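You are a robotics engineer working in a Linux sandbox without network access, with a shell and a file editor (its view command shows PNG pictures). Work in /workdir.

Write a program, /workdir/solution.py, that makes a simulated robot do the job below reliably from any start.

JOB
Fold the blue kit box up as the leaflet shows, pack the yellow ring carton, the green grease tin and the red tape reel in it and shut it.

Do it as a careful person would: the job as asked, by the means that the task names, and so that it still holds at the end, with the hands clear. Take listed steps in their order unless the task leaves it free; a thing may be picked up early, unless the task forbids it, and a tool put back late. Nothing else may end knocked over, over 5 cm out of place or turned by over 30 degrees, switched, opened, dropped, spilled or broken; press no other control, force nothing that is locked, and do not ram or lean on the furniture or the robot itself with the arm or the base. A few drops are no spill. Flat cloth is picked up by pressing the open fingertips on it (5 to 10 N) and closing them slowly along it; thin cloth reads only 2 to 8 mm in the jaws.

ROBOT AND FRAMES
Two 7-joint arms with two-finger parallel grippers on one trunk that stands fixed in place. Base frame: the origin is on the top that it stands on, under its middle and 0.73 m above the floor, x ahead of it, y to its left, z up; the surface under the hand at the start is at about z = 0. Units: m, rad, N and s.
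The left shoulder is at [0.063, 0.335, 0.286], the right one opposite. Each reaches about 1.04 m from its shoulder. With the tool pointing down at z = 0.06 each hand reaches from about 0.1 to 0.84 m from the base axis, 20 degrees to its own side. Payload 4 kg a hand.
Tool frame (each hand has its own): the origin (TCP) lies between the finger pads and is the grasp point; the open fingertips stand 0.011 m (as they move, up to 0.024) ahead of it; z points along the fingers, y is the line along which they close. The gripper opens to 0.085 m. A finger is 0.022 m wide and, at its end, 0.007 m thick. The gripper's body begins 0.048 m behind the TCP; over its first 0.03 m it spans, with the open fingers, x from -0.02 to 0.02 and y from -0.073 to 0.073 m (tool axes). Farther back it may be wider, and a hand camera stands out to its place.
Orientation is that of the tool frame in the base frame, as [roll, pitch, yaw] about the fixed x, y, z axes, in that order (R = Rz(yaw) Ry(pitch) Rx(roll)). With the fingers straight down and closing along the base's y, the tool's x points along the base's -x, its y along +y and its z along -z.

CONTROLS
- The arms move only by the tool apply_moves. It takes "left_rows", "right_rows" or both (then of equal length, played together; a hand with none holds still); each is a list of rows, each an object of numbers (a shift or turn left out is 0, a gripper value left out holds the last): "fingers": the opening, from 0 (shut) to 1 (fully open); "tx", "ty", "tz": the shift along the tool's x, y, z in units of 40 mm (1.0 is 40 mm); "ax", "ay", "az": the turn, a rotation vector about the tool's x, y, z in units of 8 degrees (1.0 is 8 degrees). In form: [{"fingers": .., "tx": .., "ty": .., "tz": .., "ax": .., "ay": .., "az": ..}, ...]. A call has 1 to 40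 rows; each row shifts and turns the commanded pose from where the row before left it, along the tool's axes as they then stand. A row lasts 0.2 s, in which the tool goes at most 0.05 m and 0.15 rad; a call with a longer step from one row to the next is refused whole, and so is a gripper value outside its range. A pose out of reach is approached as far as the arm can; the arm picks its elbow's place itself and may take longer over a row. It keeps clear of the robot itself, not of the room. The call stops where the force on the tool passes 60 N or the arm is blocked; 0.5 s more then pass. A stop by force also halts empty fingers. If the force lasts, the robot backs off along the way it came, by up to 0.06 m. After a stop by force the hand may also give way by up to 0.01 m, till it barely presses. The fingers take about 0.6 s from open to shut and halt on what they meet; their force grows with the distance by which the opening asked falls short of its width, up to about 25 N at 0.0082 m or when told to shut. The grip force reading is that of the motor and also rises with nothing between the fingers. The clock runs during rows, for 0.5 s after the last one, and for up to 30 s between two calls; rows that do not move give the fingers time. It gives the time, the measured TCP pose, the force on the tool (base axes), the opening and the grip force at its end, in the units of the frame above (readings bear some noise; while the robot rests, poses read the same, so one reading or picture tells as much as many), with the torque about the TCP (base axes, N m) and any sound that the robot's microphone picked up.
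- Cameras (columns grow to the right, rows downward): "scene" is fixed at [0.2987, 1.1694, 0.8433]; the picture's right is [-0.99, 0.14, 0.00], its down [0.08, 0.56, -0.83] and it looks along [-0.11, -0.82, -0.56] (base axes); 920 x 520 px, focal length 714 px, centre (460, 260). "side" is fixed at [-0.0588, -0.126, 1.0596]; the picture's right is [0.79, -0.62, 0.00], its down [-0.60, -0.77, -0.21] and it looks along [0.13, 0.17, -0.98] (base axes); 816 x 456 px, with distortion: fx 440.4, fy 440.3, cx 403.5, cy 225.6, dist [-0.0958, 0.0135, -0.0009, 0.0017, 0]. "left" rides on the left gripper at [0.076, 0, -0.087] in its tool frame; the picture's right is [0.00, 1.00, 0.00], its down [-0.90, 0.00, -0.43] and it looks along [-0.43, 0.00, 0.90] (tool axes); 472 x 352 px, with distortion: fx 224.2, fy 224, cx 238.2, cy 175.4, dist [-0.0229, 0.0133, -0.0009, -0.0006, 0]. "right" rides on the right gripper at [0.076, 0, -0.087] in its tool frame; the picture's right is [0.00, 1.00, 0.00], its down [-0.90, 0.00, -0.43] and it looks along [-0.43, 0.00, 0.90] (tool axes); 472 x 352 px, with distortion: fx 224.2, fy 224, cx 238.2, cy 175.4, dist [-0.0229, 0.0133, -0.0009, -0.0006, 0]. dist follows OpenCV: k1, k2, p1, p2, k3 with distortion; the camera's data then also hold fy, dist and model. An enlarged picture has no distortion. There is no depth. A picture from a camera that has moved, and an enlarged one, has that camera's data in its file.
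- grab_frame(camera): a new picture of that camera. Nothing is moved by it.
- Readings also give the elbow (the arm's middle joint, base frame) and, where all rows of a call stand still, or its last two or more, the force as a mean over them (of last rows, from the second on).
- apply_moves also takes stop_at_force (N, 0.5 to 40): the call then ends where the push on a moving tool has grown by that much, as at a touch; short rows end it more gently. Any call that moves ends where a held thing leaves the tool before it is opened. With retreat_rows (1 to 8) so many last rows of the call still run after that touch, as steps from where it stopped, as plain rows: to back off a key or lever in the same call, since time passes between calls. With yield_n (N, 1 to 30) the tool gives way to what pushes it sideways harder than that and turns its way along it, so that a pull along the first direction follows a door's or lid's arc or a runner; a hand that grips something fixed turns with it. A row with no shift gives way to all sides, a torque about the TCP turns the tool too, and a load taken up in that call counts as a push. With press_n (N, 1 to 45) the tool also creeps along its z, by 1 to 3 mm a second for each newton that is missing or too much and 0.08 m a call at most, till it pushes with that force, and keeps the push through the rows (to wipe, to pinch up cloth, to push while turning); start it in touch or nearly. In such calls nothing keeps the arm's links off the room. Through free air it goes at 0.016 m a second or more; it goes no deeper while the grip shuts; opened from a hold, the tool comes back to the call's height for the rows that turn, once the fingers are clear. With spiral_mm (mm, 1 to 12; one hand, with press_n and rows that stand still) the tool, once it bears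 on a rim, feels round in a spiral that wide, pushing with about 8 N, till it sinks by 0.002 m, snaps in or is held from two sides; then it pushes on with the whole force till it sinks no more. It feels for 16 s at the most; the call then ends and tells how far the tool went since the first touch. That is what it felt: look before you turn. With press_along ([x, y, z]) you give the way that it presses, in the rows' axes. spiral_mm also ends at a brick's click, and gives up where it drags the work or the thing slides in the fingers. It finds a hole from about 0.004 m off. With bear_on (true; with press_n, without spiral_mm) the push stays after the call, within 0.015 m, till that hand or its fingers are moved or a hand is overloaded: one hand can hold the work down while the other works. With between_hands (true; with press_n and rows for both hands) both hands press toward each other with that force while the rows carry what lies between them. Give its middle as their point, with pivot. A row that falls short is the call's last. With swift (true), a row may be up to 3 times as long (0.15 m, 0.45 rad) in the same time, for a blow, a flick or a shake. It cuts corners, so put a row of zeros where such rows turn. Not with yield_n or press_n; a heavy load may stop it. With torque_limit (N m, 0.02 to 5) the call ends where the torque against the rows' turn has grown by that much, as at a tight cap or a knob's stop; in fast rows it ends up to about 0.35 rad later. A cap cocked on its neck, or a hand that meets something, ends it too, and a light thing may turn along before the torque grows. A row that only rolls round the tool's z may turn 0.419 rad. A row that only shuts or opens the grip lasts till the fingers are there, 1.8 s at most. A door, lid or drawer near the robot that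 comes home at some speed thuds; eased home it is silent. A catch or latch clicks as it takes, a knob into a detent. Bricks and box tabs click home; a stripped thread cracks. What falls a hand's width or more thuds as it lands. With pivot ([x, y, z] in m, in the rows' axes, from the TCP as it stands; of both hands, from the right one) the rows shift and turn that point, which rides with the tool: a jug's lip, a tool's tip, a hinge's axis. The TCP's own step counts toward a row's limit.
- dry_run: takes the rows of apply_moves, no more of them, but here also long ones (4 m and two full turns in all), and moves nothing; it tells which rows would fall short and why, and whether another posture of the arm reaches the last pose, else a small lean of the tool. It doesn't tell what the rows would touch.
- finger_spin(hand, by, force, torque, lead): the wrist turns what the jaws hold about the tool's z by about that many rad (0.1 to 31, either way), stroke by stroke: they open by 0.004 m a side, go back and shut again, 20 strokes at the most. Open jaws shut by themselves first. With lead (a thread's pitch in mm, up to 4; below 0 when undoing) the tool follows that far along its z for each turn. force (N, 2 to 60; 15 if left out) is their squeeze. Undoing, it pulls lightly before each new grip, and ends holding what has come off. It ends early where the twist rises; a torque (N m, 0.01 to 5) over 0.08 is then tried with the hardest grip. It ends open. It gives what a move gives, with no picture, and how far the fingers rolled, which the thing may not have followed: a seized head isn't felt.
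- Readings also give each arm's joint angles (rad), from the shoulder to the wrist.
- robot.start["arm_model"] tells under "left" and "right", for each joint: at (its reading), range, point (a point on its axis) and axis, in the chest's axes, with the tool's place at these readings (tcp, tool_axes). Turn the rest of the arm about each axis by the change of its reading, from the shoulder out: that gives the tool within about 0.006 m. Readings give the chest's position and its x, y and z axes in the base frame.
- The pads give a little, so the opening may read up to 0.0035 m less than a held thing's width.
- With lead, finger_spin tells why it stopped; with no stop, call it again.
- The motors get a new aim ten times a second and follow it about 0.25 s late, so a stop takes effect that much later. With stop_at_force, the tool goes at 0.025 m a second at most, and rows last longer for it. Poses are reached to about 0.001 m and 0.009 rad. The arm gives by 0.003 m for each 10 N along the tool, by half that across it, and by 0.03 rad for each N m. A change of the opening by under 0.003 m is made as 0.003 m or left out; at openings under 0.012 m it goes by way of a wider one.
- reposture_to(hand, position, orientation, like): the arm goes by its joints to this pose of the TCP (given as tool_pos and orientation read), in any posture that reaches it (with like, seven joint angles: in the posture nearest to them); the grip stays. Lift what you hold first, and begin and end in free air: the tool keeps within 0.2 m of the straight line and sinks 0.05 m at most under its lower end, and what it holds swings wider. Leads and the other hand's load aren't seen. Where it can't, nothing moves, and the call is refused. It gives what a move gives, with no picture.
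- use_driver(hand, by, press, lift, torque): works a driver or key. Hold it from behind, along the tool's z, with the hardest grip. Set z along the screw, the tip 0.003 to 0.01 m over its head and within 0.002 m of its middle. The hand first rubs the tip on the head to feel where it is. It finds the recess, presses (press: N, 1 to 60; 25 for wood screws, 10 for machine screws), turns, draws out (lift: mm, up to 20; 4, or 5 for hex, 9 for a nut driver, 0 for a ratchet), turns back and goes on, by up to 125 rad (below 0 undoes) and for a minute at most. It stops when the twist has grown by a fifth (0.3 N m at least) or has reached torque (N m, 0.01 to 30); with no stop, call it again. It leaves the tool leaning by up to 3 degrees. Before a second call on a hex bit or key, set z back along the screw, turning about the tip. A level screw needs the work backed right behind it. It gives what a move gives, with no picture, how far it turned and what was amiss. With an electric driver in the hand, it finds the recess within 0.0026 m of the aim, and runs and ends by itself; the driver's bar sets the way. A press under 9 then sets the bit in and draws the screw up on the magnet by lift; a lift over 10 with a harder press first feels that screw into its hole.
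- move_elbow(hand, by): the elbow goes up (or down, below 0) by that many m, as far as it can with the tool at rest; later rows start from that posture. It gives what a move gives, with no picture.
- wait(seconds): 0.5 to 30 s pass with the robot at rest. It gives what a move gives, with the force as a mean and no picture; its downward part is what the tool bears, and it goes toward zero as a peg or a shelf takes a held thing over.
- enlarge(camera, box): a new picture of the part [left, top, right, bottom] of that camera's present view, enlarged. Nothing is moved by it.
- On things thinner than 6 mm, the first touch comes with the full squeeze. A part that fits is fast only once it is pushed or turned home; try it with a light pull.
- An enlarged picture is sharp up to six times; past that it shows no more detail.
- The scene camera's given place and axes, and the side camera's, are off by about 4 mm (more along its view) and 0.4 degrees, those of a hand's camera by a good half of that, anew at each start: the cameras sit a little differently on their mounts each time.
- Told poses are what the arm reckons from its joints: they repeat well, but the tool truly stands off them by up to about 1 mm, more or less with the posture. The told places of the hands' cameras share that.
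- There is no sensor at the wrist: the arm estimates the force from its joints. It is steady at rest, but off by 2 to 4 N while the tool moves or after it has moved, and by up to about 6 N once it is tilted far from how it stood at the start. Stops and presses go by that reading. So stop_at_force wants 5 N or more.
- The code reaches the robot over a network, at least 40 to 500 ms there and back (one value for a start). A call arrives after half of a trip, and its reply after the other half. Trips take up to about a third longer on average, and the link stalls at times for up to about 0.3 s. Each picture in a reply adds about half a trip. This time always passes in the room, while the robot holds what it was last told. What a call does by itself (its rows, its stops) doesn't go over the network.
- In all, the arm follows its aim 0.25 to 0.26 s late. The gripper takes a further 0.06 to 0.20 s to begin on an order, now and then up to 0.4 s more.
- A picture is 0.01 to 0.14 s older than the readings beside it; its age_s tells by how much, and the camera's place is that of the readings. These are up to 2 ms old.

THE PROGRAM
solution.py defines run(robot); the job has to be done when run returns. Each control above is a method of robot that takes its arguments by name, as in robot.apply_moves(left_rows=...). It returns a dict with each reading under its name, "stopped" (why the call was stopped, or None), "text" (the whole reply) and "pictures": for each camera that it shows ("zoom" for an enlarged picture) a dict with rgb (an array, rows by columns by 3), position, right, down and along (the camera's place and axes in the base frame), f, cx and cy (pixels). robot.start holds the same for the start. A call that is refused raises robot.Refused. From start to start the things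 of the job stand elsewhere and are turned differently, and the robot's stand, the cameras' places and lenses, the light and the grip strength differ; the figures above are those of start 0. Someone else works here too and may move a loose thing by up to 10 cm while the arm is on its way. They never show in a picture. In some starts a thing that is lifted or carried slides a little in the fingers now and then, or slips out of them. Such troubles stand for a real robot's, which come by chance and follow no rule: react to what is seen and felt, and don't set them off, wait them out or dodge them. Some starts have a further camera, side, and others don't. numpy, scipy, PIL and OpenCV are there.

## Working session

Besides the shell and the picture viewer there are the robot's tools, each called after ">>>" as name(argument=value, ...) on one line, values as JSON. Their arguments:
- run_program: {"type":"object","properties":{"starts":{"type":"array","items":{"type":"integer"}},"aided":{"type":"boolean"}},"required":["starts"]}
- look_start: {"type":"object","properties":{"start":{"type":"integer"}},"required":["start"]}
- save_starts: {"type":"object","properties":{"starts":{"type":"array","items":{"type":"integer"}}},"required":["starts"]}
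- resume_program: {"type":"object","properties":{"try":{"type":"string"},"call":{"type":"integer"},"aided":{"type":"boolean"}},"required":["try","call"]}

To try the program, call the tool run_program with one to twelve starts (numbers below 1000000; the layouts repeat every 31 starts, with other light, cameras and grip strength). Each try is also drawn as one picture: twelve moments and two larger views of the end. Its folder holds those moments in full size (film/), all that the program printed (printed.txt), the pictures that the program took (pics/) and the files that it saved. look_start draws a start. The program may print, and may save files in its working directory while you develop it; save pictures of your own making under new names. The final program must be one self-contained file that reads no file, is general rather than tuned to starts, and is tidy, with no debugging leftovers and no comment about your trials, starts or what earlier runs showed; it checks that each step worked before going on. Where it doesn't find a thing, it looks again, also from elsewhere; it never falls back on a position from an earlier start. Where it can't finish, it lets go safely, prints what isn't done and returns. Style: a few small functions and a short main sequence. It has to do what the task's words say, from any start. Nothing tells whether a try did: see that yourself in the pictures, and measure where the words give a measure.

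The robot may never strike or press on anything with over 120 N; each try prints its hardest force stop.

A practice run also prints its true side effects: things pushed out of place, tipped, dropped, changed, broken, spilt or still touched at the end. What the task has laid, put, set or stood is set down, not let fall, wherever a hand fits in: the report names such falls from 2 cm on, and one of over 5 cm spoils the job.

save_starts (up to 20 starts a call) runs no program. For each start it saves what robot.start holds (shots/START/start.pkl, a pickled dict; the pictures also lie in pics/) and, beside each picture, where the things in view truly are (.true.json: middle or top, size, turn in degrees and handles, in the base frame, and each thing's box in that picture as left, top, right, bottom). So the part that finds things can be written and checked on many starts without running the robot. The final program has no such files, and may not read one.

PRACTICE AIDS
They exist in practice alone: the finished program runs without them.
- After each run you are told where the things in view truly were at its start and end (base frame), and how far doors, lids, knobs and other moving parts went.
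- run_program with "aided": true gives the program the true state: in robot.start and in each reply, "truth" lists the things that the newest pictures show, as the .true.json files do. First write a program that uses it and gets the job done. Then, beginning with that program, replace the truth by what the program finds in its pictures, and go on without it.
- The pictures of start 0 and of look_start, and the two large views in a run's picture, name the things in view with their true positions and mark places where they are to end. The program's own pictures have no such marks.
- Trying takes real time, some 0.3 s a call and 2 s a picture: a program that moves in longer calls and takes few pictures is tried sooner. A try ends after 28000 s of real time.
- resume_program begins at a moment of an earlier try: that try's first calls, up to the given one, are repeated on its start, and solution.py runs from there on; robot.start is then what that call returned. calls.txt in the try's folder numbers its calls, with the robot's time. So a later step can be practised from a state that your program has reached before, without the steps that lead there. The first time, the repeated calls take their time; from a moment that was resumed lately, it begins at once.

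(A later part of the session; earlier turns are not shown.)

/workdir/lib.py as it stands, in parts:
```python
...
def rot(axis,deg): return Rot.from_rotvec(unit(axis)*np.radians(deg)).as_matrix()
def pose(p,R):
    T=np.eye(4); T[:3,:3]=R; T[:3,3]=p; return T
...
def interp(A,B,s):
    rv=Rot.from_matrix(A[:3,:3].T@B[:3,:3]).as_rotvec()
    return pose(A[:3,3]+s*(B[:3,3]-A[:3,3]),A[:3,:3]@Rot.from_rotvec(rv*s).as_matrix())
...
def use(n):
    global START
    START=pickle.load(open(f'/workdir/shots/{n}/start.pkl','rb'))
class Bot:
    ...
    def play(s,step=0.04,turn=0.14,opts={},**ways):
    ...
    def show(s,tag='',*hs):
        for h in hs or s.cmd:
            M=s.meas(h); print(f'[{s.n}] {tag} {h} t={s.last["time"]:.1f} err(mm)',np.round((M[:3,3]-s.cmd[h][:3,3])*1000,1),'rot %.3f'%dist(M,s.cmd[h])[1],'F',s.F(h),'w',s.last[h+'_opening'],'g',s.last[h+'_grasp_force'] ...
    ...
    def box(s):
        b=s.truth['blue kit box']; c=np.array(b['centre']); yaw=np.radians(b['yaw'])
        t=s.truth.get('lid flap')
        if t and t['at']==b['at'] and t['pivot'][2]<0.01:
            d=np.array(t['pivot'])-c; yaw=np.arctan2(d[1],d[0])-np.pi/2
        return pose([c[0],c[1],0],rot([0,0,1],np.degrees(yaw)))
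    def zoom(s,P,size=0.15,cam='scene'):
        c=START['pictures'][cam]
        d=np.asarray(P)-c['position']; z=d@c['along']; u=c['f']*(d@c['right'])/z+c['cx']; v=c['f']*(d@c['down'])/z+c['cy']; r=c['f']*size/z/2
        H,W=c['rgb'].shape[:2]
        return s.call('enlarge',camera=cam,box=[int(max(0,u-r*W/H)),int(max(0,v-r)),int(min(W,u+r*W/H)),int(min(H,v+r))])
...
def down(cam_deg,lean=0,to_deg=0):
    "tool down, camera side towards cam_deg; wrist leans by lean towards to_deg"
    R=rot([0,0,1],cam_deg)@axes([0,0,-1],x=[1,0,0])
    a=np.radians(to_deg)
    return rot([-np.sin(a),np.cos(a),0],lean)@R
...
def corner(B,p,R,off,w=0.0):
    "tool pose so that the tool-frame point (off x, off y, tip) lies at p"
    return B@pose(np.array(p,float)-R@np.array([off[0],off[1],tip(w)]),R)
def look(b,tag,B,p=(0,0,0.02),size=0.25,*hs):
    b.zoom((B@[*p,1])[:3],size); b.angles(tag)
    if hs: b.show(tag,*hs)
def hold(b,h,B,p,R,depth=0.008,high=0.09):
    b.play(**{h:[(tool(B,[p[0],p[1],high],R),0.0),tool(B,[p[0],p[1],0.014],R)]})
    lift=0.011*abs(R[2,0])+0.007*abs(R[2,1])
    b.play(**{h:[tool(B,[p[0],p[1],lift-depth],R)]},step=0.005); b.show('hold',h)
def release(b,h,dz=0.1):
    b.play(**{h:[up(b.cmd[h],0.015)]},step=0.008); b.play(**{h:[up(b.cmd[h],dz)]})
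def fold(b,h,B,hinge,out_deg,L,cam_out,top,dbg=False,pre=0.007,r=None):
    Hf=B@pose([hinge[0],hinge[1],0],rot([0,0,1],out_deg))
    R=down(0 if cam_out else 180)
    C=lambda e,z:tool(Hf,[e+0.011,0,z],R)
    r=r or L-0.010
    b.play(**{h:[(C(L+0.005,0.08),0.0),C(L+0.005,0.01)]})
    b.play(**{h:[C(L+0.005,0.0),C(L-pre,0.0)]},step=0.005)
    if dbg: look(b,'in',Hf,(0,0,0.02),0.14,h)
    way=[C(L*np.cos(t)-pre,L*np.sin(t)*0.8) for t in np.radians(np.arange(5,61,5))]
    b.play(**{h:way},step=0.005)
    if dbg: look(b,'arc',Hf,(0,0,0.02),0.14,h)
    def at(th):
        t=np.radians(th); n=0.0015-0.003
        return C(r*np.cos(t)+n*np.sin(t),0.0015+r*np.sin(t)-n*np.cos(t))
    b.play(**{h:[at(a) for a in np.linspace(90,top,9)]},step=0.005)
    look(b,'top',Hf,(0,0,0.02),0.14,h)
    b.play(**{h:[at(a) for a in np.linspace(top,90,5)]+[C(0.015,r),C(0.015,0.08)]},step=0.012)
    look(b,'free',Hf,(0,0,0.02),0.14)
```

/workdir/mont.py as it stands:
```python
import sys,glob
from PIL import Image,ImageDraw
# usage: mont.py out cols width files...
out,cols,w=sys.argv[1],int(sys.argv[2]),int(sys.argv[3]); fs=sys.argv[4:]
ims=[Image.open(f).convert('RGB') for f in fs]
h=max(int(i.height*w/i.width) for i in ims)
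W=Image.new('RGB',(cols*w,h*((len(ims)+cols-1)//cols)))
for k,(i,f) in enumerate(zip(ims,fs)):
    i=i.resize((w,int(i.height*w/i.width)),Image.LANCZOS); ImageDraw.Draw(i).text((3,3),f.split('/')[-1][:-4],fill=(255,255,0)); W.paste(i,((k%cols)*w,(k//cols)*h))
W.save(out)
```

View /workdir/start0/pics/000_scene.png

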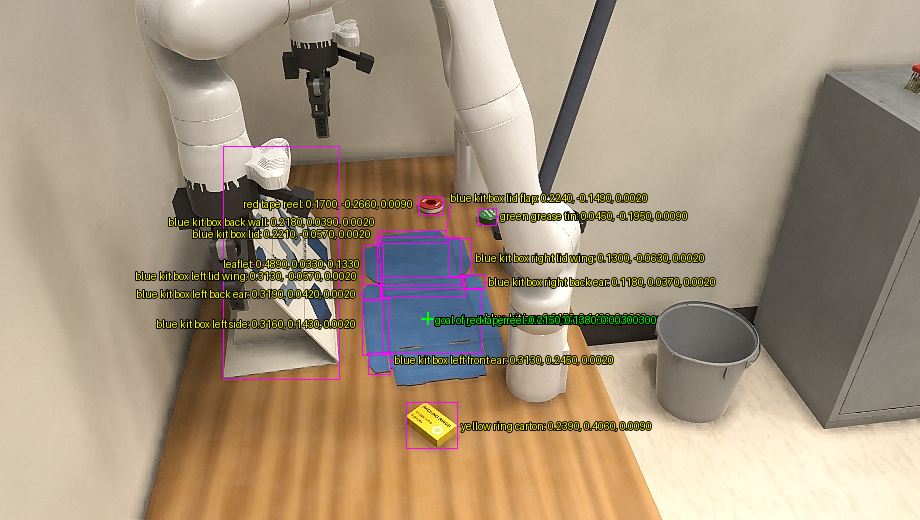

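```bash
cd /workdir; cat runs/016_start8/printed.txt | cut -c1-260; ls runs/016_start8 runs/016_start8/pics v; cat shots/8/pics/*scene*.true.json | head -c 5000
```

```text
left like [ 0.106  -0.0654  0.      1.9472  0.0003  1.2603  0.4171] got [0.056, -0.065, -0.049, 1.946, 0.002, 1.258, 0.415] None
right like [ 1.1285  0.1621  0.0001  1.6248 -0.0001  1.3546 -2.5631] got [1.114, 0.162, -0.016, 1.625, 0.0, 1.354, -2.566] None
[5] hold right t=27.7 err(mm) [0.3 0.1 4.2] rot 0.003 F [-1.  -2.4 11. ] w 0.0 g 14.7
[6] dragged right t=29.8 err(mm) [-0.6  3.   4.2] rot 0.008 F [-3.   3.6  8.2] w 0.0 g 15.2
[9] drag angles {} box [0.248, 0.024, 0.002] -174.0 0
[11] hold right t=35.5 err(mm) [0.5 0.5 4.3] rot 0.003 F [0.3 1.2 9.4] w 0.0 g 14.9
[12] dragged right t=36.9 err(mm) [-0.6  2.4  4.4] rot 0.004 F [-3.6  3.3  8.9] w 0.0 g 15.2
[15] drag angles {} box [0.255, 0.017, 0.002] -174.0 0
[17] hold right t=42.9 err(mm) [-0.   0.5  9.6] rot 0.005 F [-4.3 -2.7 28.2] w 0.0 g 14.9
[20] in angles {'left side': 1.4} box [0.254, 0.017, 0.001] -174.0 0
[20] in left t=49.8 err(mm) [5.6 1.6 0.9] rot 0.015 F [ 9.6  2.1 -1.4] w 0.0 g 14.9
[22] arc angles {'right back ear': 0.9} box [0.252, 0.017, 0.001] -173.0 0
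[22] arc left t=53.4 err(mm) [-0.  -0.1 -0.1] rot 0.003 F [ 0.1 -1.6  0.3] w 0.0 g 20.1
[24] top angles {'right back ear': 0.9} box [0.252, 0.017, 0.001] -173.0 0
[24] top left t=56.8 err(mm) [-0.2  0.2 -0.2] rot 0.000 F [-1.  -0.2  0.3] w 0.0 g 20.6
[26] free angles {'right back ear': 0.9} box [0.252, 0.017, 0.001] -173.0 0
[30] in angles {'right back ear': 0.9} box [0.255, 0.018, 0.001] -173.0 0
[30] in left t=67.7 err(mm) [-4.   0.4 -0.2] rot 0.006 F [-8.8 -1.   1.6] w 0.0 g 14.7
[32] arc angles {'right back ear': 0.9} box [0.256, 0.018, 0.001] -174.0 0
[32] arc left t=72.1 err(mm) [-0.5 -0.3 -0.5] rot 0.003 F [-2.1 -1.9  0.4] w 0.0 g 20.5
[34] top angles {'right back ear': 0.9} box [0.256, 0.018, 0.001] -174.0 0
[34] top left t=75.6 err(mm) [-0.9 -0.1 -0.7] rot 0.002 F [-0.5 -0.8  0. ] w 0.0 g 20.8
[36] free angles {'right back ear': 0.9} box [0.257, 0.018, 0.001] -174.0 0
runs/016_start8:
calls.txt
cmd.pkl
film
film.png
pics
printed.txt
solution.py

runs/016_start8/pics:
000_left.json
000_left.png
000_right.json
000_right.png
000_scene.json
000_scene.png
000_side.json
000_side.png
012_zoom.json
012_zoom.png
019_zoom.json
019_zoom.png
026_zoom.json
026_zoom.png
029_zoom.json
029_zoom.png
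031_zoom.json
031_zoom.png
034_zoom.json
034_zoom.png
039_zoom.json
039_zoom.png
042_zoom.json
042_zoom.png
044_zoom.json
044_zoom.png
047_zoom.json
047_zoom.png

v:
m.png
rect.png
scene_0.png
scene_12.png
scene_18.png
scene_24.png
scene_30.png
scene_6.png
top_0.png
top_16.png
{"time_s": 0.0, "things": [{"name": "blue kit box", "centre": [0.214, 0.049, 0.002], "size": [0.163, 0.163, 0.003], "yaw": -172.0, "tilt": 0, "foot_top_z": [0.0, 0.003], "box": [260, 283, 428, 394]}, {"name": "yellow ring carton", "centre": [0.186, 0.325, 0.009], "size": [0.07, 0.042, 0.018], "yaw": 36.0, "tilt": 0, "foot_top_z": [0.0, 0.018], "box": [128, 444, 151, 475]}, {"name": "blue kit box inside", "top": [0.214, 0.047, 0.003], "size": [0.136, 0.126], "yaw": -172.0}, {"name": "green grease tin", "centre": [0.176, -0.363, 0.009], "size": [0.05, 0.05, 0.018], "yaw": 133.0, "tilt": 0, "foot_top_z": [0.0, 0.018], "box": [538, 212, 565, 236]}, {"name": "red tape reel", "centre": [0.038, -0.222, 0.009], "size": [0.054, 0.053, 0.017], "yaw": 64.0, "tilt": 0, "foot_top_z": [0.0, 0.017], "box": [547, 281, 584, 312]}, {"name": "leaflet", "centre": [0.511, -0.101, 0.133], "size": [0.42, 0.193, 0.265], "yaw": -90.0, "tilt": 0, "foot_top_z": [0.0, 0.265], "box": [136, 28, 429, 290]}, {"name": "blue kit box left lid wing", "centre": [0.332, -0.137, 0.002], "handles": [[0.341, -0.144, 0.002]], "moves": "turns", "axis": [0.14, -0.99, 0.0], "pivot": [0.317, -0.136, 0.002], "now": 0.0, "shut_open": [90.0, 0.0], "box": [362, 227, 420, 270]}, {"name": "blue kit box lid flap", "centre": [0.253, -0.237, 0.002], "handles": [[0.254, -0.245, 0.002]], "moves": "turns", "axis": [-0.99, -0.14, 0.0], "pivot": [0.251, -0.222, 0.002], "now": 0.0, "shut_open": [90.0, 0.0], "box": [427, 223, 500, 257]}, {"name": "blue kit box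 lid", "centre": [0.241, -0.147, 0.002], "moves": "turns", "axis": [-0.99, -0.14, 0.0], "pivot": [0.23, -0.071, 0.002], "now": 0.0, "shut_open": [90.0, 0.0], "box": [363, 228, 496, 305]}, {"name": "blue kit box left front ear", "centre": [0.3, 0.164, 0.002], "handles": [[0.289, 0.181, 0.002]], "moves": "turns", "axis": [0.99, 0.14, 0.0], "pivot": [0.304, 0.14, 0.002], "now": 0.0, "shut_open": [90.0, 0.0], "box": [238, 329, 260, 353]}, {"name": "blue kit box left side", "centre": [0.314, 0.063, 0.002], "moves": "turns", "axis": [0.14, -0.99, 0.0], "pivot": [0.294, 0.06, 0.002], "now": 0.0, "shut_open": [90.0, 0.0], "box": [242, 275, 341, 340]}, {"name": "blue kit box left back ear", "centre": [0.327, -0.037, 0.002], "handles": [[0.322, -0.054, 0.002]], "moves": "turns", "axis": [-0.99, -0.14, 0.0], "pivot": [0.325, -0.015, 0.002], "now": 0.0, "shut_open": [90.0, 0.0], "box": [325, 263, 361, 283]}, {"name": "blue kit box front wall", "centre": [0.2, 0.149, 0.002], "moves": "turns", "axis": [0.99, 0.14, 0.0], "pivot": [0.202, 0.13, 0.002], "now": -0.0, "shut_open": [90.0, 0.0], "box": [241, 341, 348, 413]}, {"name": "blue kit box wall top", "centre": [0.197, 0.172, 0.002], "moves": "turns", "axis": [0.99, 0.14, 0.0], "pivot": [0.197, 0.168, 0.002], "now": 0.0, "shut_open": [90.0, 0.0], "box": [242, 360, 324, 414]}, {"name": "blue kit box inner wall", "centre": [0.194, 0.194, 0.002], "handles": [[0.192, 0.205, 0.002]], "moves": "turns", "axis": [0.99, 0.14, 0.0], "pivot": [0.196, 0.175, 0.002], "now": 0.0, "shut_open": [90.0, 0.0], "box": [243, 366, 321, 433]}, {"name": "blue kit box right lid wing", "centre": [0.15, -0.162, 0.002], "handles": [[0.143, -0.171, 0.002]], "moves": "turns", "axis": [-0.14, 0.99, 0.0], "pivot": [0.164, -0.157, 0.002], "now": 0.0, "shut_open": [90.0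, 0.0], "box": [459, 265, 494, 304]}]}
```

View /workdir/v/rect.png

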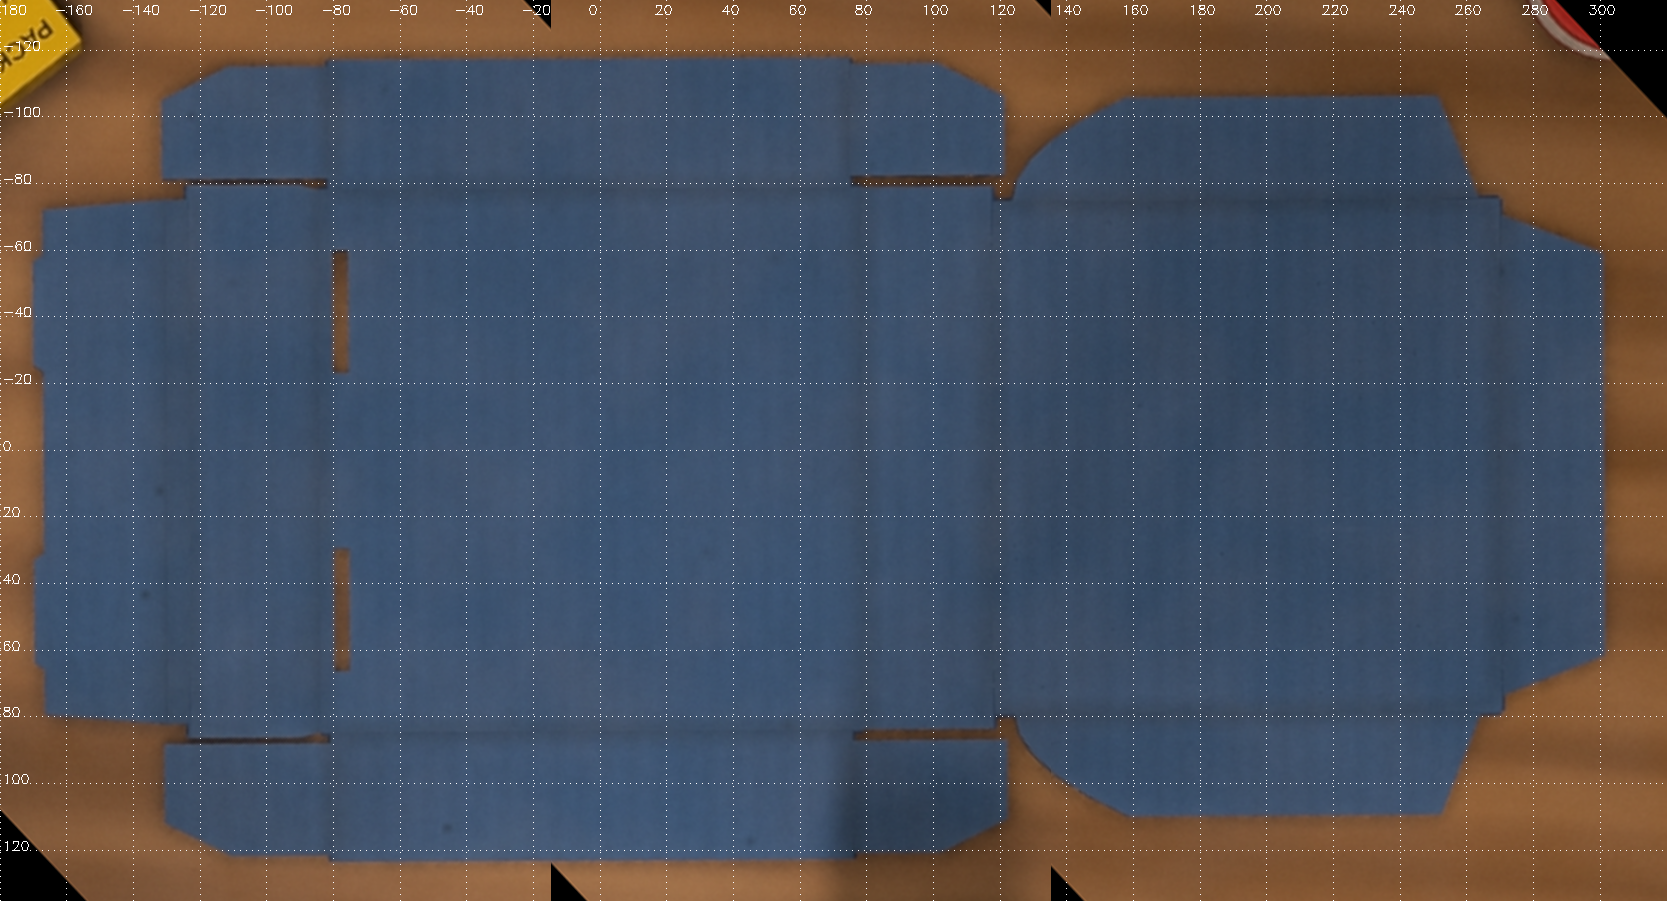

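```bash
cd /workdir; python mont.py v/m.png 3 500 runs/016_start8/pics/026_zoom.png runs/016_start8/pics/029_zoom.png runs/016_start8/pics/039_zoom.png runs/011_start8/pics/0[4-9]*_zoom.png | head; ls runs/011_start8/pics; grep -n "arc\|in " runs/011_start8/printed.txt | cut -c1-200
```

```text
000_left.json
000_left.png
000_right.json
000_right.png
000_scene.json
000_scene.png
000_side.json
000_side.png
038_zoom.json
038_zoom.png
045_zoom.json
045_zoom.png
047_zoom.json
047_zoom.png
050_zoom.json
050_zoom.png
052_zoom.json
052_zoom.png
054_zoom.json
054_zoom.png
056_zoom.json
056_zoom.png
059_zoom.json
059_zoom.png
061_zoom.json
061_zoom.png
063_zoom.json
063_zoom.png
5:{'stopped': None, 'text': 'every row is in reach', 'every row is in reach': '', 'truth': [{'name': 'blue kit box', 'centre': [0.214, 0.049, 0.002], 'size': [0.163, 0.163, 0.003], 'yaw': -172.0, 'til
30:  stopped: stopped in row 2 (right hand): the held thing left the tool; the commanded pose is now the measured one
36:[34] in angles {'left side': 0.7} box [0.251, 0.042, 0.002] -176.0 0
37:[34] in left t=77.6 err(mm) [ 7.7  2.1 -0.4] rot 0.020 F [11.7  0.6  0.3] w 0.0633 g 6.7
38:[36] arc 5 angles {'left side': 5.4} box [0.251, 0.042, 0.002] -176.0 0
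39:[36] arc 5 left t=79.0 err(mm) [7.3 2.2 0.4] rot 0.020 F [12.2  1.1 -1.4] w 0.0633 g 6.5
40:[38] arc 10 angles {'left side': 8.3} box [0.251, 0.042, 0.002] -176.0 0
41:[38] arc 10 left t=80.4 err(mm) [ 7.4  2.1 -0.2] rot 0.017 F [12.3  1.5 -1. ] w 0.0633 g 6.4
42:[40] arc 15 angles {'left side': 12.0} box [0.251, 0.042, 0.002] -176.0 0
43:[40] arc 15 left t=81.8 err(mm) [7.2 2.2 0.1] rot 0.017 F [13.2  0.1 -1.2] w 0.0627 g 6.7
44:[42] arc 20 angles {'left side': 15.2} box [0.25, 0.042, 0.002] -176.0 0
45:[42] arc 20 left t=83.2 err(mm) [ 7.3  2.4 -0.3] rot 0.018 F [13.5  1.3 -2.7] w 0.0633 g 7.2
46:[44] arc 25 angles {'left side': 18.5} box [0.25, 0.042, 0.002] -176.0 0
47:[44] arc 25 left t=84.6 err(mm) [ 7.6  2.5 -0.5] rot 0.018 F [13.   2.3 -1.9] w 0.0633 g 6.4
48:[46] arc 30 angles {'left side': 24.4} box [0.25, 0.042, 0.001] -176.0 0
49:[46] arc 30 left t=86.5 err(mm) [7.4 2.4 1.3] rot 0.020 F [13.1  2.2 -0.3] w 0.0633 g 7.9
50:[48] arc 40 angles {'left side': 32.7} box [0.25, 0.042, 0.001] -176.0 0
51:[48] arc 40 left t=88.1 err(mm) [8.1 2.5 1.8] rot 0.025 F [14.2  3.   2.1] w 0.0641 g 8.8
52:[50] arc 50 angles {'left side': 41.6} box [0.25, 0.042, 0.001] -176.0 0
53:[50] arc 50 left t=89.6 err(mm) [9.5 2.4 3.1] rot 0.029 F [14.6  4.9  5.9] w 0.0641 g 9.3
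```

```bash
cd /workdir; cat > layouts.py <<'E'
import json,glob,numpy as np,cv2
def things(n):
    out={}
    for f in sorted(glob.glob(f'/workdir/shots/{n}/pics/*.true.json')):
        for t in json.load(open(f))['things']: out.setdefault(t['name'],t)
    return out
half=np.array([(0,-163.5),(76,-163.5),(79,-127.5),(108,-127.5),(119,-108),(120.5,78),(119,105),(108,124),(77,124),(107.5,162),(107.5,255),(77,270),(60,304),(0,304)])/1000
OUT=np.vstack([half,half[::-1]*[-1,1]])
def R2(d): a=np.radians(d); return np.array([[np.cos(a),-np.sin(a)],[np.sin(a),np.cos(a)]])
if __name__=='__main__':
    S=200; W,H=290,230
    big=np.full((H*6,W*6,3),255,np.uint8)
    for n in range(31):
        im=big[(n//6)*H:(n//6+1)*H,(n%6)*W:(n%6+1)*W]
        px=lambda p:np.round(np.c_[W/2-np.atleast_2d(p)[:,1]*S,H-70-np.atleast_2d(p)[:,0]*S]).astype(np.int32)
        T=things(n); b=T['blue kit box']
        cv2.fillPoly(im,[px(OUT@R2(b['yaw']).T+b['centre'][:2])],(200,130,80)); cv2.circle(im,tuple(px(b['centre'][:2])[0].tolist()),2,(0,0,0),-1)
        l=T['leaflet']; cv2.polylines(im,[px(np.array([(-.21,-.0965),(.21,-.0965),(.21,.0965),(-.21,.0965)])@R2(l['yaw']).T+l['centre'][:2])],True,(0,0,0))
        for k,c in (('yellow ring carton',(0,200,220)),('green grease tin',(0,160,0)),('red tape reel',(0,0,220))):
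            if k in T: cv2.circle(im,tuple(px(T[k]['centre'][:2])[0].tolist()),6,c,-1)
        for k,t in T.items():
            if 'centre' in t and not any(w in k for w in('kit box','leaflet','carton','tin','reel')): cv2.circle(im,tuple(px(t['centre'][:2])[0].tolist()),4,(120,120,120),1); print(n,k,t['centre'])
        for p in((.06,.33),(.06,-.33),(0,0)):
            cv2.circle(im,tuple(px(p)[0].tolist()),10,(0,0,0),1)
            if p[1]: cv2.circle(im,tuple(px(p)[0].tolist()),54,(200,200,200),1)
        cv2.putText(im,str(n),(3,15),0,0.5,(0,0,0)); cv2.rectangle(im,(0,0),(W-1,H-1),(0,0,0))
    cv2.imwrite('v/layouts.png',big)
E
python layouts.py | head -20
```

```text
0 white wheel adapter [0.295, 0.7, 0.03]
6 white wheel adapter [0.295, 0.7, 0.03]Traceback (most recent call last):
  File "/workdir/layouts.py", line 18, in <module>
    l=T['leaflet']; cv2.polylines(im,[px(np.array([(-.21,-.0965),(.21,-.0965),(.21,.0965),(-.21,.0965)])@R2(l['yaw']).T+l['centre'][:2])],True,(0,0,0))
      ~^^^^^^^^^^^
KeyError: 'leaflet'
```

View /workdir/v/layouts.png

```text
The path /workdir/v/layouts.png does not exist. Please provide a valid path.
```

```bash
cd /workdir; python - <<'E'
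import re
s=open('layouts.py').read()
s=s.replace("l=T['leaflet']; cv2","l=T.get('leaflet')\n        if l: cv2")
open('layouts.py','w').write(s)
E
python layouts.py | head -20
```

```text
0 white wheel adapter [0.295, 0.7, 0.03]
6 white wheel adapter [0.295, 0.7, 0.03]
29 white wheel adapter [0.295, 0.8, 0.03]
30 white wheel adapter [0.295, 0.8, 0.03]
```

View /workdir/v/layouts.png

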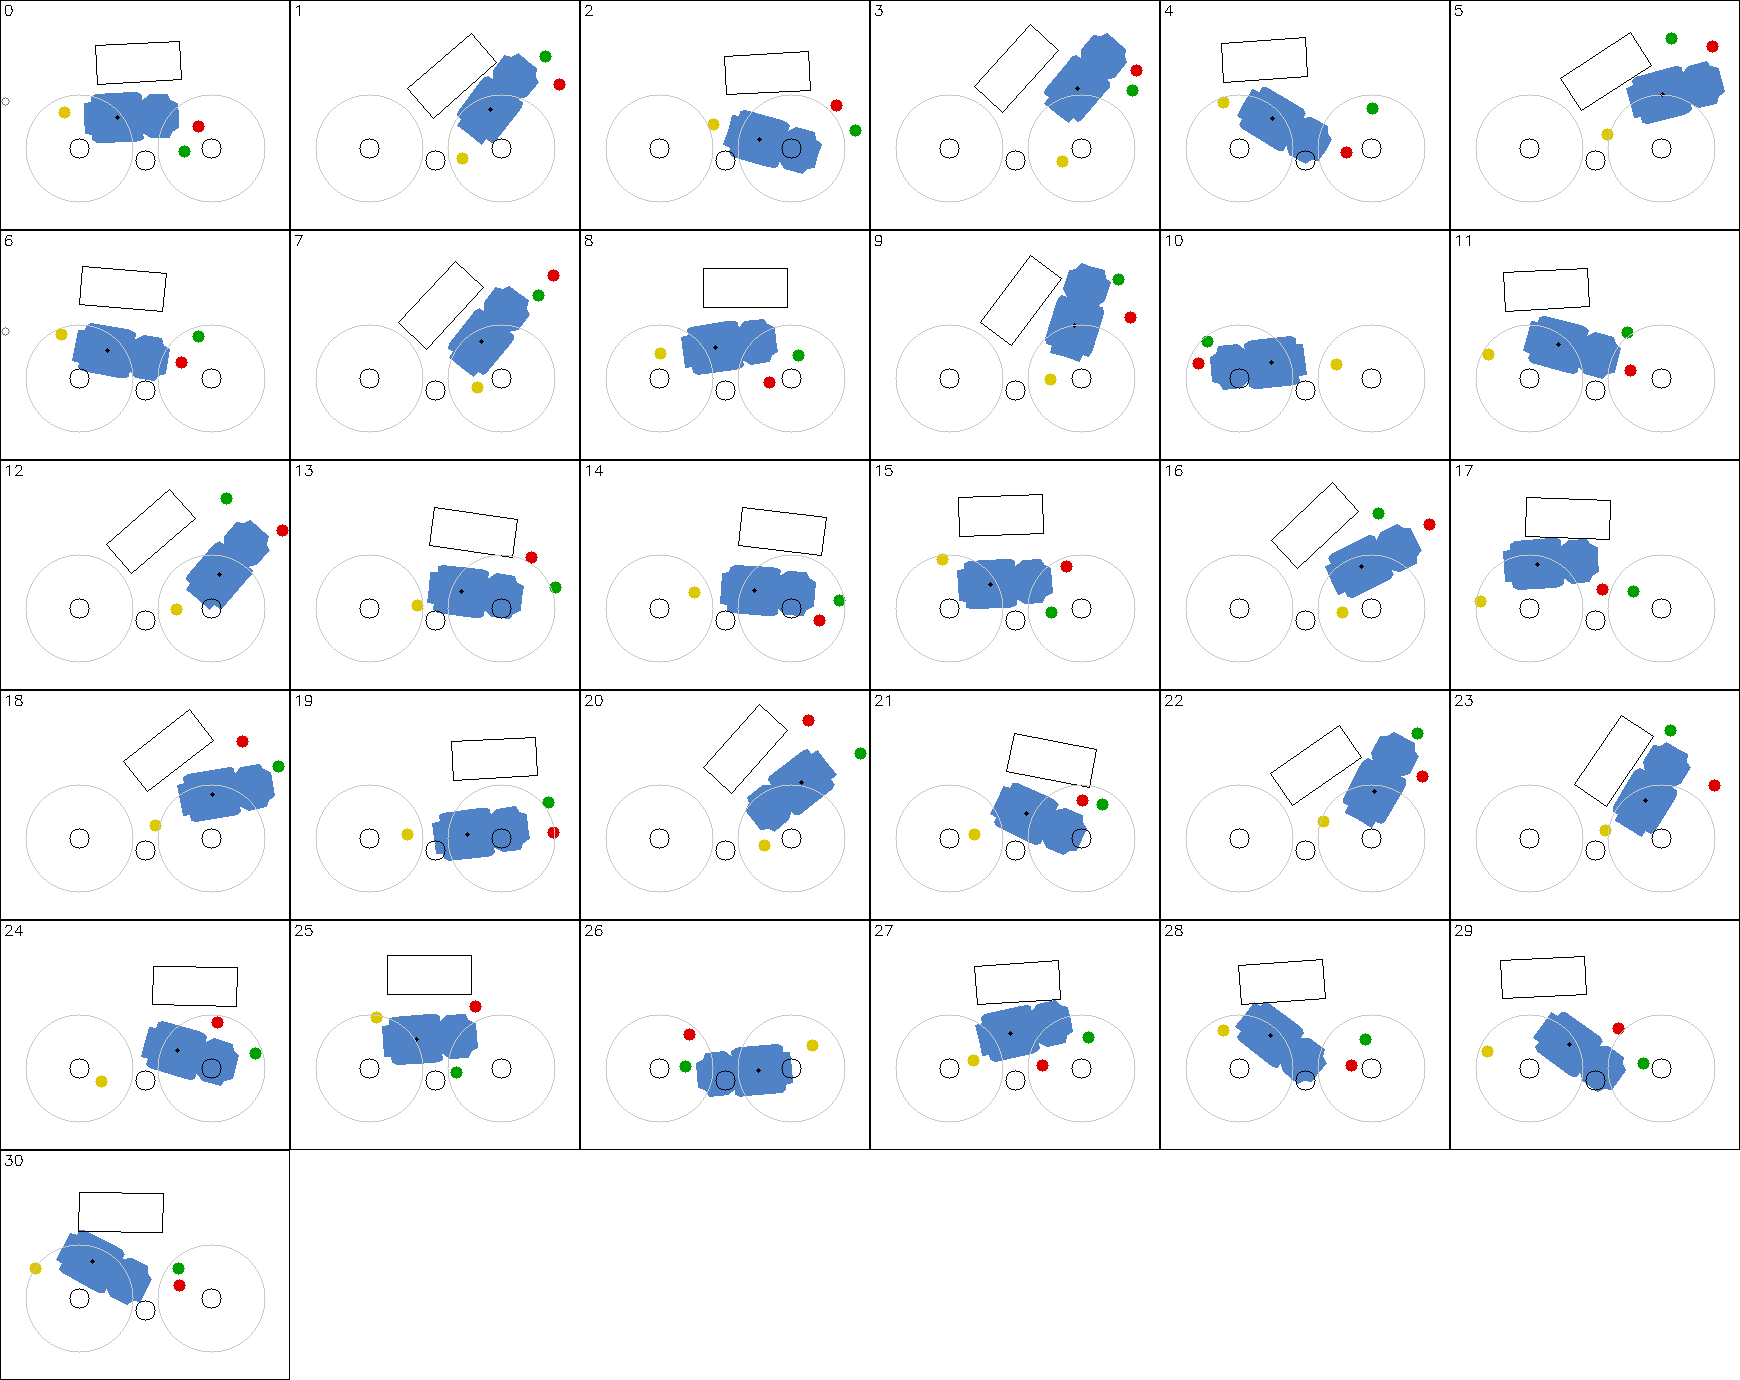

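```bash
cd /workdir; python - <<'E'
s=open('lib.py').read()
s=s[:s.index('def fold(')]
s+='''def padpose(Hf,cam,w,lean=4):
    "C(x,z): the outer pad's inner bottom edge at (x,z) of the hinge frame; cam=+1: camera to +y of that frame"
    R=down(90*cam,lean,0); sg=np.sign((R@[0,1,0])[0])
    return lambda x,z:corner(Hf,[x,0,z],R,(0,sg*w/2),w)
def fold(b,h,B,hinge,out_deg,L,cam,top,dbg=False,pre=0.011,w=0.06,r=None):
    Hf=B@pose([hinge[0],hinge[1],0],rot([0,0,1],out_deg)); C=padpose(Hf,cam,w)
    r=r or L-0.011
    b.play(**{h:[(C(L+0.006,0.08),w),C(L+0.006,0.012)]})
    b.play(**{h:[C(L+0.006,-0.0015),C(L-pre,-0.0015)]},step=0.005)
    if dbg: look(b,'in',Hf,(0,0,0.02),0.14,h)
    way=[C(L*np.cos(np.radians(t))-np.interp(t,[25,70],[pre,0.005]),L*np.sin(np.radians(t))*0.75) for t in np.arange(5,71,5)]
    b.play(**{h:way},step=0.006)
    if dbg: look(b,'arc',Hf,(0,0,0.02),0.14,h)
    def at(th):
        t=np.radians(th); n=0.0015-0.004
        return C(r*np.cos(t)+n*np.sin(t),0.0015+r*np.sin(t)-n*np.cos(t))
    b.play(**{h:[at(a) for a in np.linspace(90,top,9)]},step=0.006)
    look(b,'top',Hf,(0,0,0.02),0.14,h)
    b.play(**{h:[at(a) for a in np.linspace(top,90,5)]+[C(0.015,r),C(0.015,0.08)]},step=0.012)
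    look(b,'free',Hf,(0,0,0.02),0.14)
'''
open('lib.py','w').write(s)
E
cat > exp/e11.py <<'E'
def run(robot):
    use(8)
    b=Bot(robot); b.zoom([0.25,0.0,0],0.3); B=b.box()
    fold(b,'left',B,(-0.0815,-0.04),180,0.039,1,160,True)
    B=b.box()
    fold(b,'left',B,(0.0815,-0.04),0,0.039,-1,160,True)
    look(b,'end',B,(0,0,0),0.35)
E
./mk exp/e11.py
```

```text
(no output)
```

>>> resume_program(try="016_start8", call=17, aided=true)

```text
start 8: the program ran to its end; ended at 78 s after 20 calls; force stops 0; side effects: kit box is still touched; picture: runs/017_start8/film.png
truly, at the start (base frame, m): blue kit box middle [0.214, 0.049, 0.002], turned -172.0 degrees; yellow ring carton middle [0.186, 0.325, 0.009], turned 36.0 degrees; blue kit box inside top [0.214, 0.047, 0.003], turned -172.0 degrees; green grease tin middle [0.176, -0.363, 0.009], turned 133.0 degrees; red tape reel middle [0.038, -0.222, 0.009], turned 64.0 degrees; leaflet middle [0.511, -0.101, 0.133], turned -90.0 degrees; blue kit box left lid wing middle [0.332, -0.137, 0.002], turned to 0.0 degrees (shut 90.0, open 0.0); blue kit box lid flap middle [0.253, -0.237, 0.002], turned to 0.0 degrees (shut 90.0, open 0.0); blue kit box lid middle [0.241, -0.147, 0.002], turned to 0.0 degrees (shut 90.0, open 0.0); blue kit box left front ear middle [0.3, 0.164, 0.002], turned to 0.0 degrees (shut 90.0, open 0.0); blue kit box left side middle [0.314, 0.063, 0.002], turned to 0.0 degrees (shut 90.0, open 0.0); blue kit box left back ear middle [0.327, -0.037, 0.002], turned to 0.0 degrees (shut 90.0, open 0.0); blue kit box front wall middle [0.2, 0.149, 0.002], turned to -0.0 degrees (shut 90.0, open 0.0); blue kit box wall top middle [0.197, 0.172, 0.002], turned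 to 0.0 degrees (shut 90.0, open 0.0); blue kit box inner wall middle [0.194, 0.194, 0.002], turned to 0.0 degrees (shut 90.0, open 0.0); blue kit box right lid wing middle [0.15, -0.162, 0.002], turned to 0.0 degrees (shut 90.0, open 0.0)
truly, at the end (base frame, m): blue kit box middle [0.259, 0.018, 0.001], turned -175.0 degrees; yellow ring carton middle [0.186, 0.325, 0.009], turned 36.0 degrees; blue kit box inside top [0.259, 0.017, 0.003], turned -175.0 degrees; green grease tin middle [0.176, -0.363, 0.009], turned 133.0 degrees; red tape reel middle [0.038, -0.222, 0.009], turned 64.0 degrees; blue kit box back wall middle [0.268, -0.082, 0.002], turned to 0.5 degrees (shut 90.0, open 0.0); blue kit box left back ear middle [0.368, -0.072, 0.004], turned to 0.5 degrees (shut 90.0, open 0.0); blue kit box right side middle [0.158, 0.009, 0.002], turned to 0.1 degrees (shut 90.0, open 0.0); blue kit box right back ear middle [0.168, -0.091, 0.002], turned to 0.4 degrees (shut 90.0, open 0.0); blue kit box right front ear middle [0.149, 0.111, 0.002], turned to -0.0 degrees (shut 90.0, open 0.0); blue kit box left side middle [0.359, 0.028, 0.004], turned to 7.6 degrees (shut 90.0, open 0.0); blue kit box lid middle [0.277, -0.178, 0.002], turned to -0.5 degrees (shut 90.0, open 0.0); blue kit box front wall middle [0.249, 0.119, 0.002], turned to 0.0 degrees (shut 90.0, open 0.0); blue kit box wall top middle [0.247, 0.142, 0.002], turned to -0.0 degrees (shut 90.0, open 0.0); blue kit box left lid wing middle [0.369, -0.172, 0.002], turned to 0.0 degrees (shut 90.0, open 0.0); blue kit box right lid wing middle [0.186, -0.189, 0.002], turned to 0.0 degrees (shut 90.0, open 0.0)
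truly, parts that move: blue kit box left lid wing turns from 90 (shut) to 0 (open) degrees: 0 at the start, 0 to 0 on the way, 0 at the end; blue kit box lid flap turns from 90 (shut) to 0 (open) degrees: 0 at the start, 0 to 0 on the way, 0 at the end; blue kit box lid turns from 90 (shut) to 0 (open) degrees: 0 at the start, -0.5 to 0 on the way, -0.5 at the end; blue kit box left front ear turns from 90 (shut) to 0 (open) degrees: 0 at the start, 0 to 0 on the way, -0 at the end; blue kit box left side turns from 90 (shut) to 0 (open) degrees: 0 at the start, 0 to 7.6 on the way, 7.6 at the end; blue kit box left back ear turns from 90 (shut) to 0 (open) degrees: 0 at the start, 0 to 0.5 on the way, 0.5 at the end; blue kit box front wall turns from 90 (shut) to 0 (open) degrees: -0 at the start, -0 to 0.3 on the way, 0 at the end; blue kit box wall top turns from 90 (shut) to 0 (open) degrees: 0 at the start, 0 to 0 on the way, -0 at the end
cmd restored (42.9, (0.3301, 0.3004, 0.3), (0.2619, -0.0484, 0.0279)) (42.9, (0.33, 0.3002, 0.2999), (0.2619, -0.0482, 0.0279))
[4] in angles {} box [0.253, 0.017, 0.001] -173.0 0
[4] in left t=50.7 err(mm) [6.8 1.7 0.7] rot 0.020 F [11.1  3.   0.5] w 0.0616 g 5.6
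[6] arc angles {'back wall': 0.5, 'left side': 7.5} box [0.251, 0.017, 0.001] -172.0 0
[6] arc left t=54.7 err(mm) [ 0.5 -0.1  0.1] rot 0.003 F [ 0.5 -0.4  1.5] w 0.0591 g 0.1
[8] top angles {'back wall': 0.5, 'left side': 7.6} box [0.251, 0.017, 0.001] -172.0 0
[8] top left t=58.0 err(mm) [ 0.4  0.  -0.5] rot 0.003 F [-0.3 -0.4  0.5] w 0.0591 g 0.1
[10] free angles {'back wall': 0.5, 'left side': 7.6} box [0.251, 0.017, 0.001] -172.0 0
[13] in angles {'left side': 7.6} box [0.255, 0.017, 0.001] -173.0 0
[13] in left t=66.5 err(mm) [-4.3  1.   1.1] rot 0.014 F [-8.2 -0.2  2.6] w 0.0616 g 5.5
[15] arc angles {'back wall': 0.5, 'left back ear': 0.5, 'left side': 7.6, 'lid': -0.5} box [0.259, 0.018, 0.001] -175.0 0
[15] arc left t=70.5 err(mm) [0.7 0.3 0.1] rot 0.002 F [-0.9 -0.4 -0.1] w 0.0591 g 0.1
[17] top angles {'back wall': 0.5, 'left back ear': 0.5, 'left side': 7.6, 'lid': -0.5} box [0.259, 0.018, 0.001] -175.0 0
[17] top left t=73.7 err(mm) [0.5 0.2 0.3] rot 0.003 F [-1.3 -1.8  1.4] w 0.0591 g 0.0
[19] free angles {'back wall': 0.5, 'left back ear': 0.5, 'left side': 7.6, 'lid': -0.5} box [0.259, 0.018, 0.001] -175.0 0
[20] end angles {'back wall': 0.5, 'left back ear': 0.5, 'left side': 7.6, 'lid': -0.5} box [0.259, 0.018, 0.001] -175.0 0
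```

```bash
cd /workdir; python - <<'E'
s=open('lib.py').read()
s=s[:s.index('def fold(')]
s+='''def shift(T,d):
    T=T.copy(); T[:3,3]+=d; return T
def fold(b,h,B,hinge,out_deg,L,cam,top,dbg=False,pre=0.017,w=0.06,r=None,lean=5):
    o='left' if h=='right' else 'right'; H0=b.cmd[o]
    Hf=B@pose([hinge[0],hinge[1],0],rot([0,0,1],out_deg)); C=padpose(Hf,cam,w,lean); out=Hf[:3,0]
    r=r or L-0.011
    b.play(**{h:[(C(L+0.006,0.08),w),C(L+0.006,0.012)]})
    b.play(**{h:[C(L+0.006,0.002),C(L+0.006,-0.002)]},step=0.005)
    if dbg: b.show('down',h)
    b.play(**{h:[C(L+0.001,-0.002)]+[C(L-pre*k,-0.002) for k in (.25,.5,.75,1)],o:[H0]+[shift(H0,out*0.005*k) for k in (.25,.5,.75,1)]},step=0.006)
    if dbg: look(b,'in',Hf,(0,0,0.02),0.14,h,o)
    ts=np.arange(5,71,5); 
    way=[C(L*np.cos(np.radians(t))-np.interp(t,[35,70],[pre,0.005]),L*np.sin(np.radians(t))*0.75-0.001) for t in ts]
    b.play(**{h:way[:7]},step=0.006)
    if dbg: look(b,'arc',Hf,(0,0,0.02),0.14,h,o)
    b.play(**{h:way[7:],o:[H0]},step=0.006)
    if dbg: look(b,'arc',Hf,(0,0,0.02),0.14,h)
    def at(th):
        t=np.radians(th); n=0.0015-0.004
        return C(r*np.cos(t)+n*np.sin(t),0.0015+r*np.sin(t)-n*np.cos(t))
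    b.play(**{h:[at(a) for a in np.linspace(90,top,9)]},step=0.006)
    look(b,'top',Hf,(0,0,0.02),0.14,h)
    b.play(**{h:[at(a) for a in np.linspace(top,90,5)]+[C(0.015,r),C(0.015,0.08)]},step=0.012)
    look(b,'free',Hf,(0,0,0.02),0.14)
'''
open('lib.py','w').write(s)
E
cat > exp/e11.py <<'E'
def run(robot):
    use(8)
    b=Bot(robot); b.zoom([0.25,0.0,0],0.3); B=b.box()
    release(b,'right',0.01)
    hold(b,'right',B,(0,0.045),down(90,25,90),0.015,0.03)
    fold(b,'left',B,(-0.0815,-0.025),180,0.039,1,160,True)
    B=b.box()
    fold(b,'left',B,(0.0815,-0.025),0,0.039,-1,160,True)
    look(b,'end',B,(0,0,0),0.35)
E
./mk exp/e11.py
```

```text
(no output)
```

>>> resume_program(try="016_start8", call=17, aided=true)

```text
start 8: the program ran to its end; ended at 89 s after 30 calls; force stops 0; side effects: kit box is still touched; picture: runs/018_start8/film.png
truly, at the start (base frame, m): blue kit box middle [0.214, 0.049, 0.002], turned -172.0 degrees; yellow ring carton middle [0.186, 0.325, 0.009], turned 36.0 degrees; blue kit box inside top [0.214, 0.047, 0.003], turned -172.0 degrees; green grease tin middle [0.176, -0.363, 0.009], turned 133.0 degrees; red tape reel middle [0.038, -0.222, 0.009], turned 64.0 degrees; leaflet middle [0.511, -0.101, 0.133], turned -90.0 degrees; blue kit box left lid wing middle [0.332, -0.137, 0.002], turned to 0.0 degrees (shut 90.0, open 0.0); blue kit box lid flap middle [0.253, -0.237, 0.002], turned to 0.0 degrees (shut 90.0, open 0.0); blue kit box lid middle [0.241, -0.147, 0.002], turned to 0.0 degrees (shut 90.0, open 0.0); blue kit box left front ear middle [0.3, 0.164, 0.002], turned to 0.0 degrees (shut 90.0, open 0.0); blue kit box left side middle [0.314, 0.063, 0.002], turned to 0.0 degrees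 (shut 90.0, open 0.0); blue kit box left back ear middle [0.327, -0.037, 0.002], turned to 0.0 degrees (shut 90.0, open 0.0); blue kit box front wall middle [0.2, 0.149, 0.002], turned to -0.0 degrees (shut 90.0, open 0.0); blue kit box wall top middle [0.197, 0.172, 0.002], turned to 0.0 degrees (shut 90.0, open 0.0); blue kit box inner wall middle [0.194, 0.194, 0.002], turned to 0.0 degrees (shut 90.0, open 0.0); blue kit box right lid wing middle [0.15, -0.162, 0.002], turned to 0.0 degrees (shut 90.0, open 0.0)
truly, at the end (base frame, m): blue kit box middle [0.261, 0.018, 0.001], turned -176.0 degrees; yellow ring carton middle [0.186, 0.325, 0.009], turned 36.0 degrees; blue kit box inside top [0.261, 0.017, 0.003], turned -176.0 degrees; green grease tin middle [0.176, -0.363, 0.009], turned 133.0 degrees; red tape reel middle [0.038, -0.222, 0.009], turned 64.0 degrees; blue kit box back wall middle [0.268, -0.083, 0.002], turned to 0.6 degrees (shut 90.0, open 0.0); blue kit box right side middle [0.174, 0.012, 0.02], turned to 73.2 degrees (shut 90.0, open 0.0); blue kit box right back ear middle [0.181, -0.088, 0.02], turned to -0.7 degrees (shut 90.0, open 0.0); blue kit box left back ear middle [0.356, -0.076, 0.019], turned to -4.7 degrees (shut 90.0, open 0.0); blue kit box left side middle [0.348, 0.024, 0.02], turned to 74.7 degrees (shut 90.0, open 0.0); blue kit box right front ear middle [0.167, 0.114, 0.02], turned to -0.5 degrees (shut 90.0, open 0.0); blue kit box lid middle [0.275, -0.179, 0.002], turned to -0.6 degrees (shut 90.0, open 0.0); blue kit box front wall middle [0.254, 0.119, 0.002], turned to 0.2 degrees (shut 90.0, open 0.0); blue kit box wall top middle [0.253, 0.142, 0.002], turned to -0.0 degrees (shut 90.0, open 0.0); blue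 kit box left lid wing middle [0.366, -0.175, 0.002], turned to 0.0 degrees (shut 90.0, open 0.0); blue kit box right lid wing middle [0.183, -0.187, 0.002], turned to 0.0 degrees (shut 90.0, open 0.0)
truly, parts that move: blue kit box left lid wing turns from 90 (shut) to 0 (open) degrees: 0 at the start, 0 to 0 on the way, 0 at the end; blue kit box lid flap turns from 90 (shut) to 0 (open) degrees: 0 at the start, 0 to 0 on the way, 0 at the end; blue kit box lid turns from 90 (shut) to 0 (open) degrees: 0 at the start, -0.6 to 0 on the way, -0.6 at the end; blue kit box left front ear turns from 90 (shut) to 0 (open) degrees: 0 at the start, -14.6 to 0 on the way, -4.8 at the end; blue kit box left side turns from 90 (shut) to 0 (open) degrees: 0 at the start, 0 to 141.9 on the way, 74.7 at the end; blue kit box left back ear turns from 90 (shut) to 0 (open) degrees: 0 at the start, -14.5 to 0.6 on the way, -4.7 at the end; blue kit box front wall turns from 90 (shut) to 0 (open) degrees: -0 at the start, -0 to 0.3 on the way, 0.2 at the end; blue kit box wall top turns from 90 (shut) to 0 (open) degrees: 0 at the start, 0 to 0 on the way, -0 at the end
x [0.254, 0.017, 0.001] -174.0 0
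[11] arc left t=60.0 err(mm) [12.9  2.   3.3] rot 0.032 F [18.5  4.5  6.5] w 0.0647 g 10.9
[11] arc right t=60.0 err(mm) [-5.  -0.2 16.8] rot 0.012 F [-10.3  -3.2  48.9] w 0.0 g 15.0
[13] arc angles {'left back ear': 0.6, 'left side': 55.8} box [0.254, 0.017, 0.001] -174.0 0
[13] arc left t=62.6 err(mm) [9.3 1.7 4.2] rot 0.026 F [12.   4.2  7. ] w 0.0636 g 8.0
[15] top angles {'left back ear': -14.5, 'right back ear': 0.5, 'left side': 141.9, 'left front ear': -14.6} box [0.254, 0.017, 0.001] -174.0 0
[15] top left t=65.8 err(mm) [ 6.4 -0.4  7. ] rot 0.026 F [ 7.1  2.7 18.7] w 0.0641 g 7.2
[17] free angles {'left back ear': -4.7, 'right back ear': 0.5, 'left side': 74.8, 'left front ear': -4.8} box [0.254, 0.017, 0.001] -174.0 0
[19] down left t=73.6 err(mm) [-0.4  0.3  1.5] rot 0.009 F [-3.  -2.4  8.3] w 0.0613 g 2.0
[21] in angles {'back wall': 0.5, 'left back ear': -4.7, 'right back ear': 0.9, 'left side': 74.7, 'lid': -0.5} box [0.258, 0.018, 0.001] -175.0 0
[21] in left t=75.9 err(mm) [-9.2  1.3  0.6] rot 0.025 F [-20.4  -1.5   5. ] w 0.0647 g 10.7
[21] in right t=75.9 err(mm) [ 6.3  1.1 16.6] rot 0.026 F [ 2.4 -4.1 46.9] w 0.0 g 14.9
[23] arc angles {'back wall': 0.6, 'left back ear': -4.7, 'right back ear': 0.9, 'left side': 74.7, 'right side': 24.7, 'lid': -0.5} box [0.26, 0.018, 0.001] -176.0 0
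[23] arc left t=78.5 err(mm) [-9.8  2.9 -1.2] rot 0.032 F [-21.3   0.1   2. ] w 0.0647 g 10.1
[23] arc right t=78.5 err(mm) [ 8.1  1.7 16.6] rot 0.031 F [ 4.9 -2.  43.3] w 0.0 g 14.9
[25] arc angles {'back wall': 0.6, 'left back ear': -4.7, 'right back ear': 0.9, 'left side': 74.7, 'right side': 46.8, 'lid': -0.5} box [0.261, 0.018, 0.001] -176.0 0
[25] arc left t=81.0 err(mm) [-7.4  3.3  0.3] rot 0.027 F [-14.9   1.7   6.7] w 0.0641 g 8.3
[27] top angles {'back wall': 0.6, 'left back ear': -4.7, 'right back ear': -8.6, 'left side': 74.7, 'right side': 139.2, 'lid': -0.5, 'left front ear': -4.8, 'right front ear': -8.6} box [0.261, 0.018, 0.001] -176.0 0
[27] top left t=84.2 err(mm) [-2.8 -1.4  5. ] rot 0.019 F [-8.2 -3.1 17.3] w 0.0641 g 7.3
[29] free angles {'back wall': 0.6, 'left back ear': -4.7, 'right back ear': -0.7, 'left side': 74.7, 'right side': 73.2, 'lid': -0.6, 'right front ear': -0.5} box [0.261, 0.018, 0.001] -176.0 0
[30] end angles {'back wall': 0.6, 'left back ear': -4.7, 'right back ear': -0.7, 'left side': 74.7, 'right side': 73.2, 'lid': -0.6, 'right front ear': -0.5} box [0.261, 0.018, 0.001] -176.0 0
```

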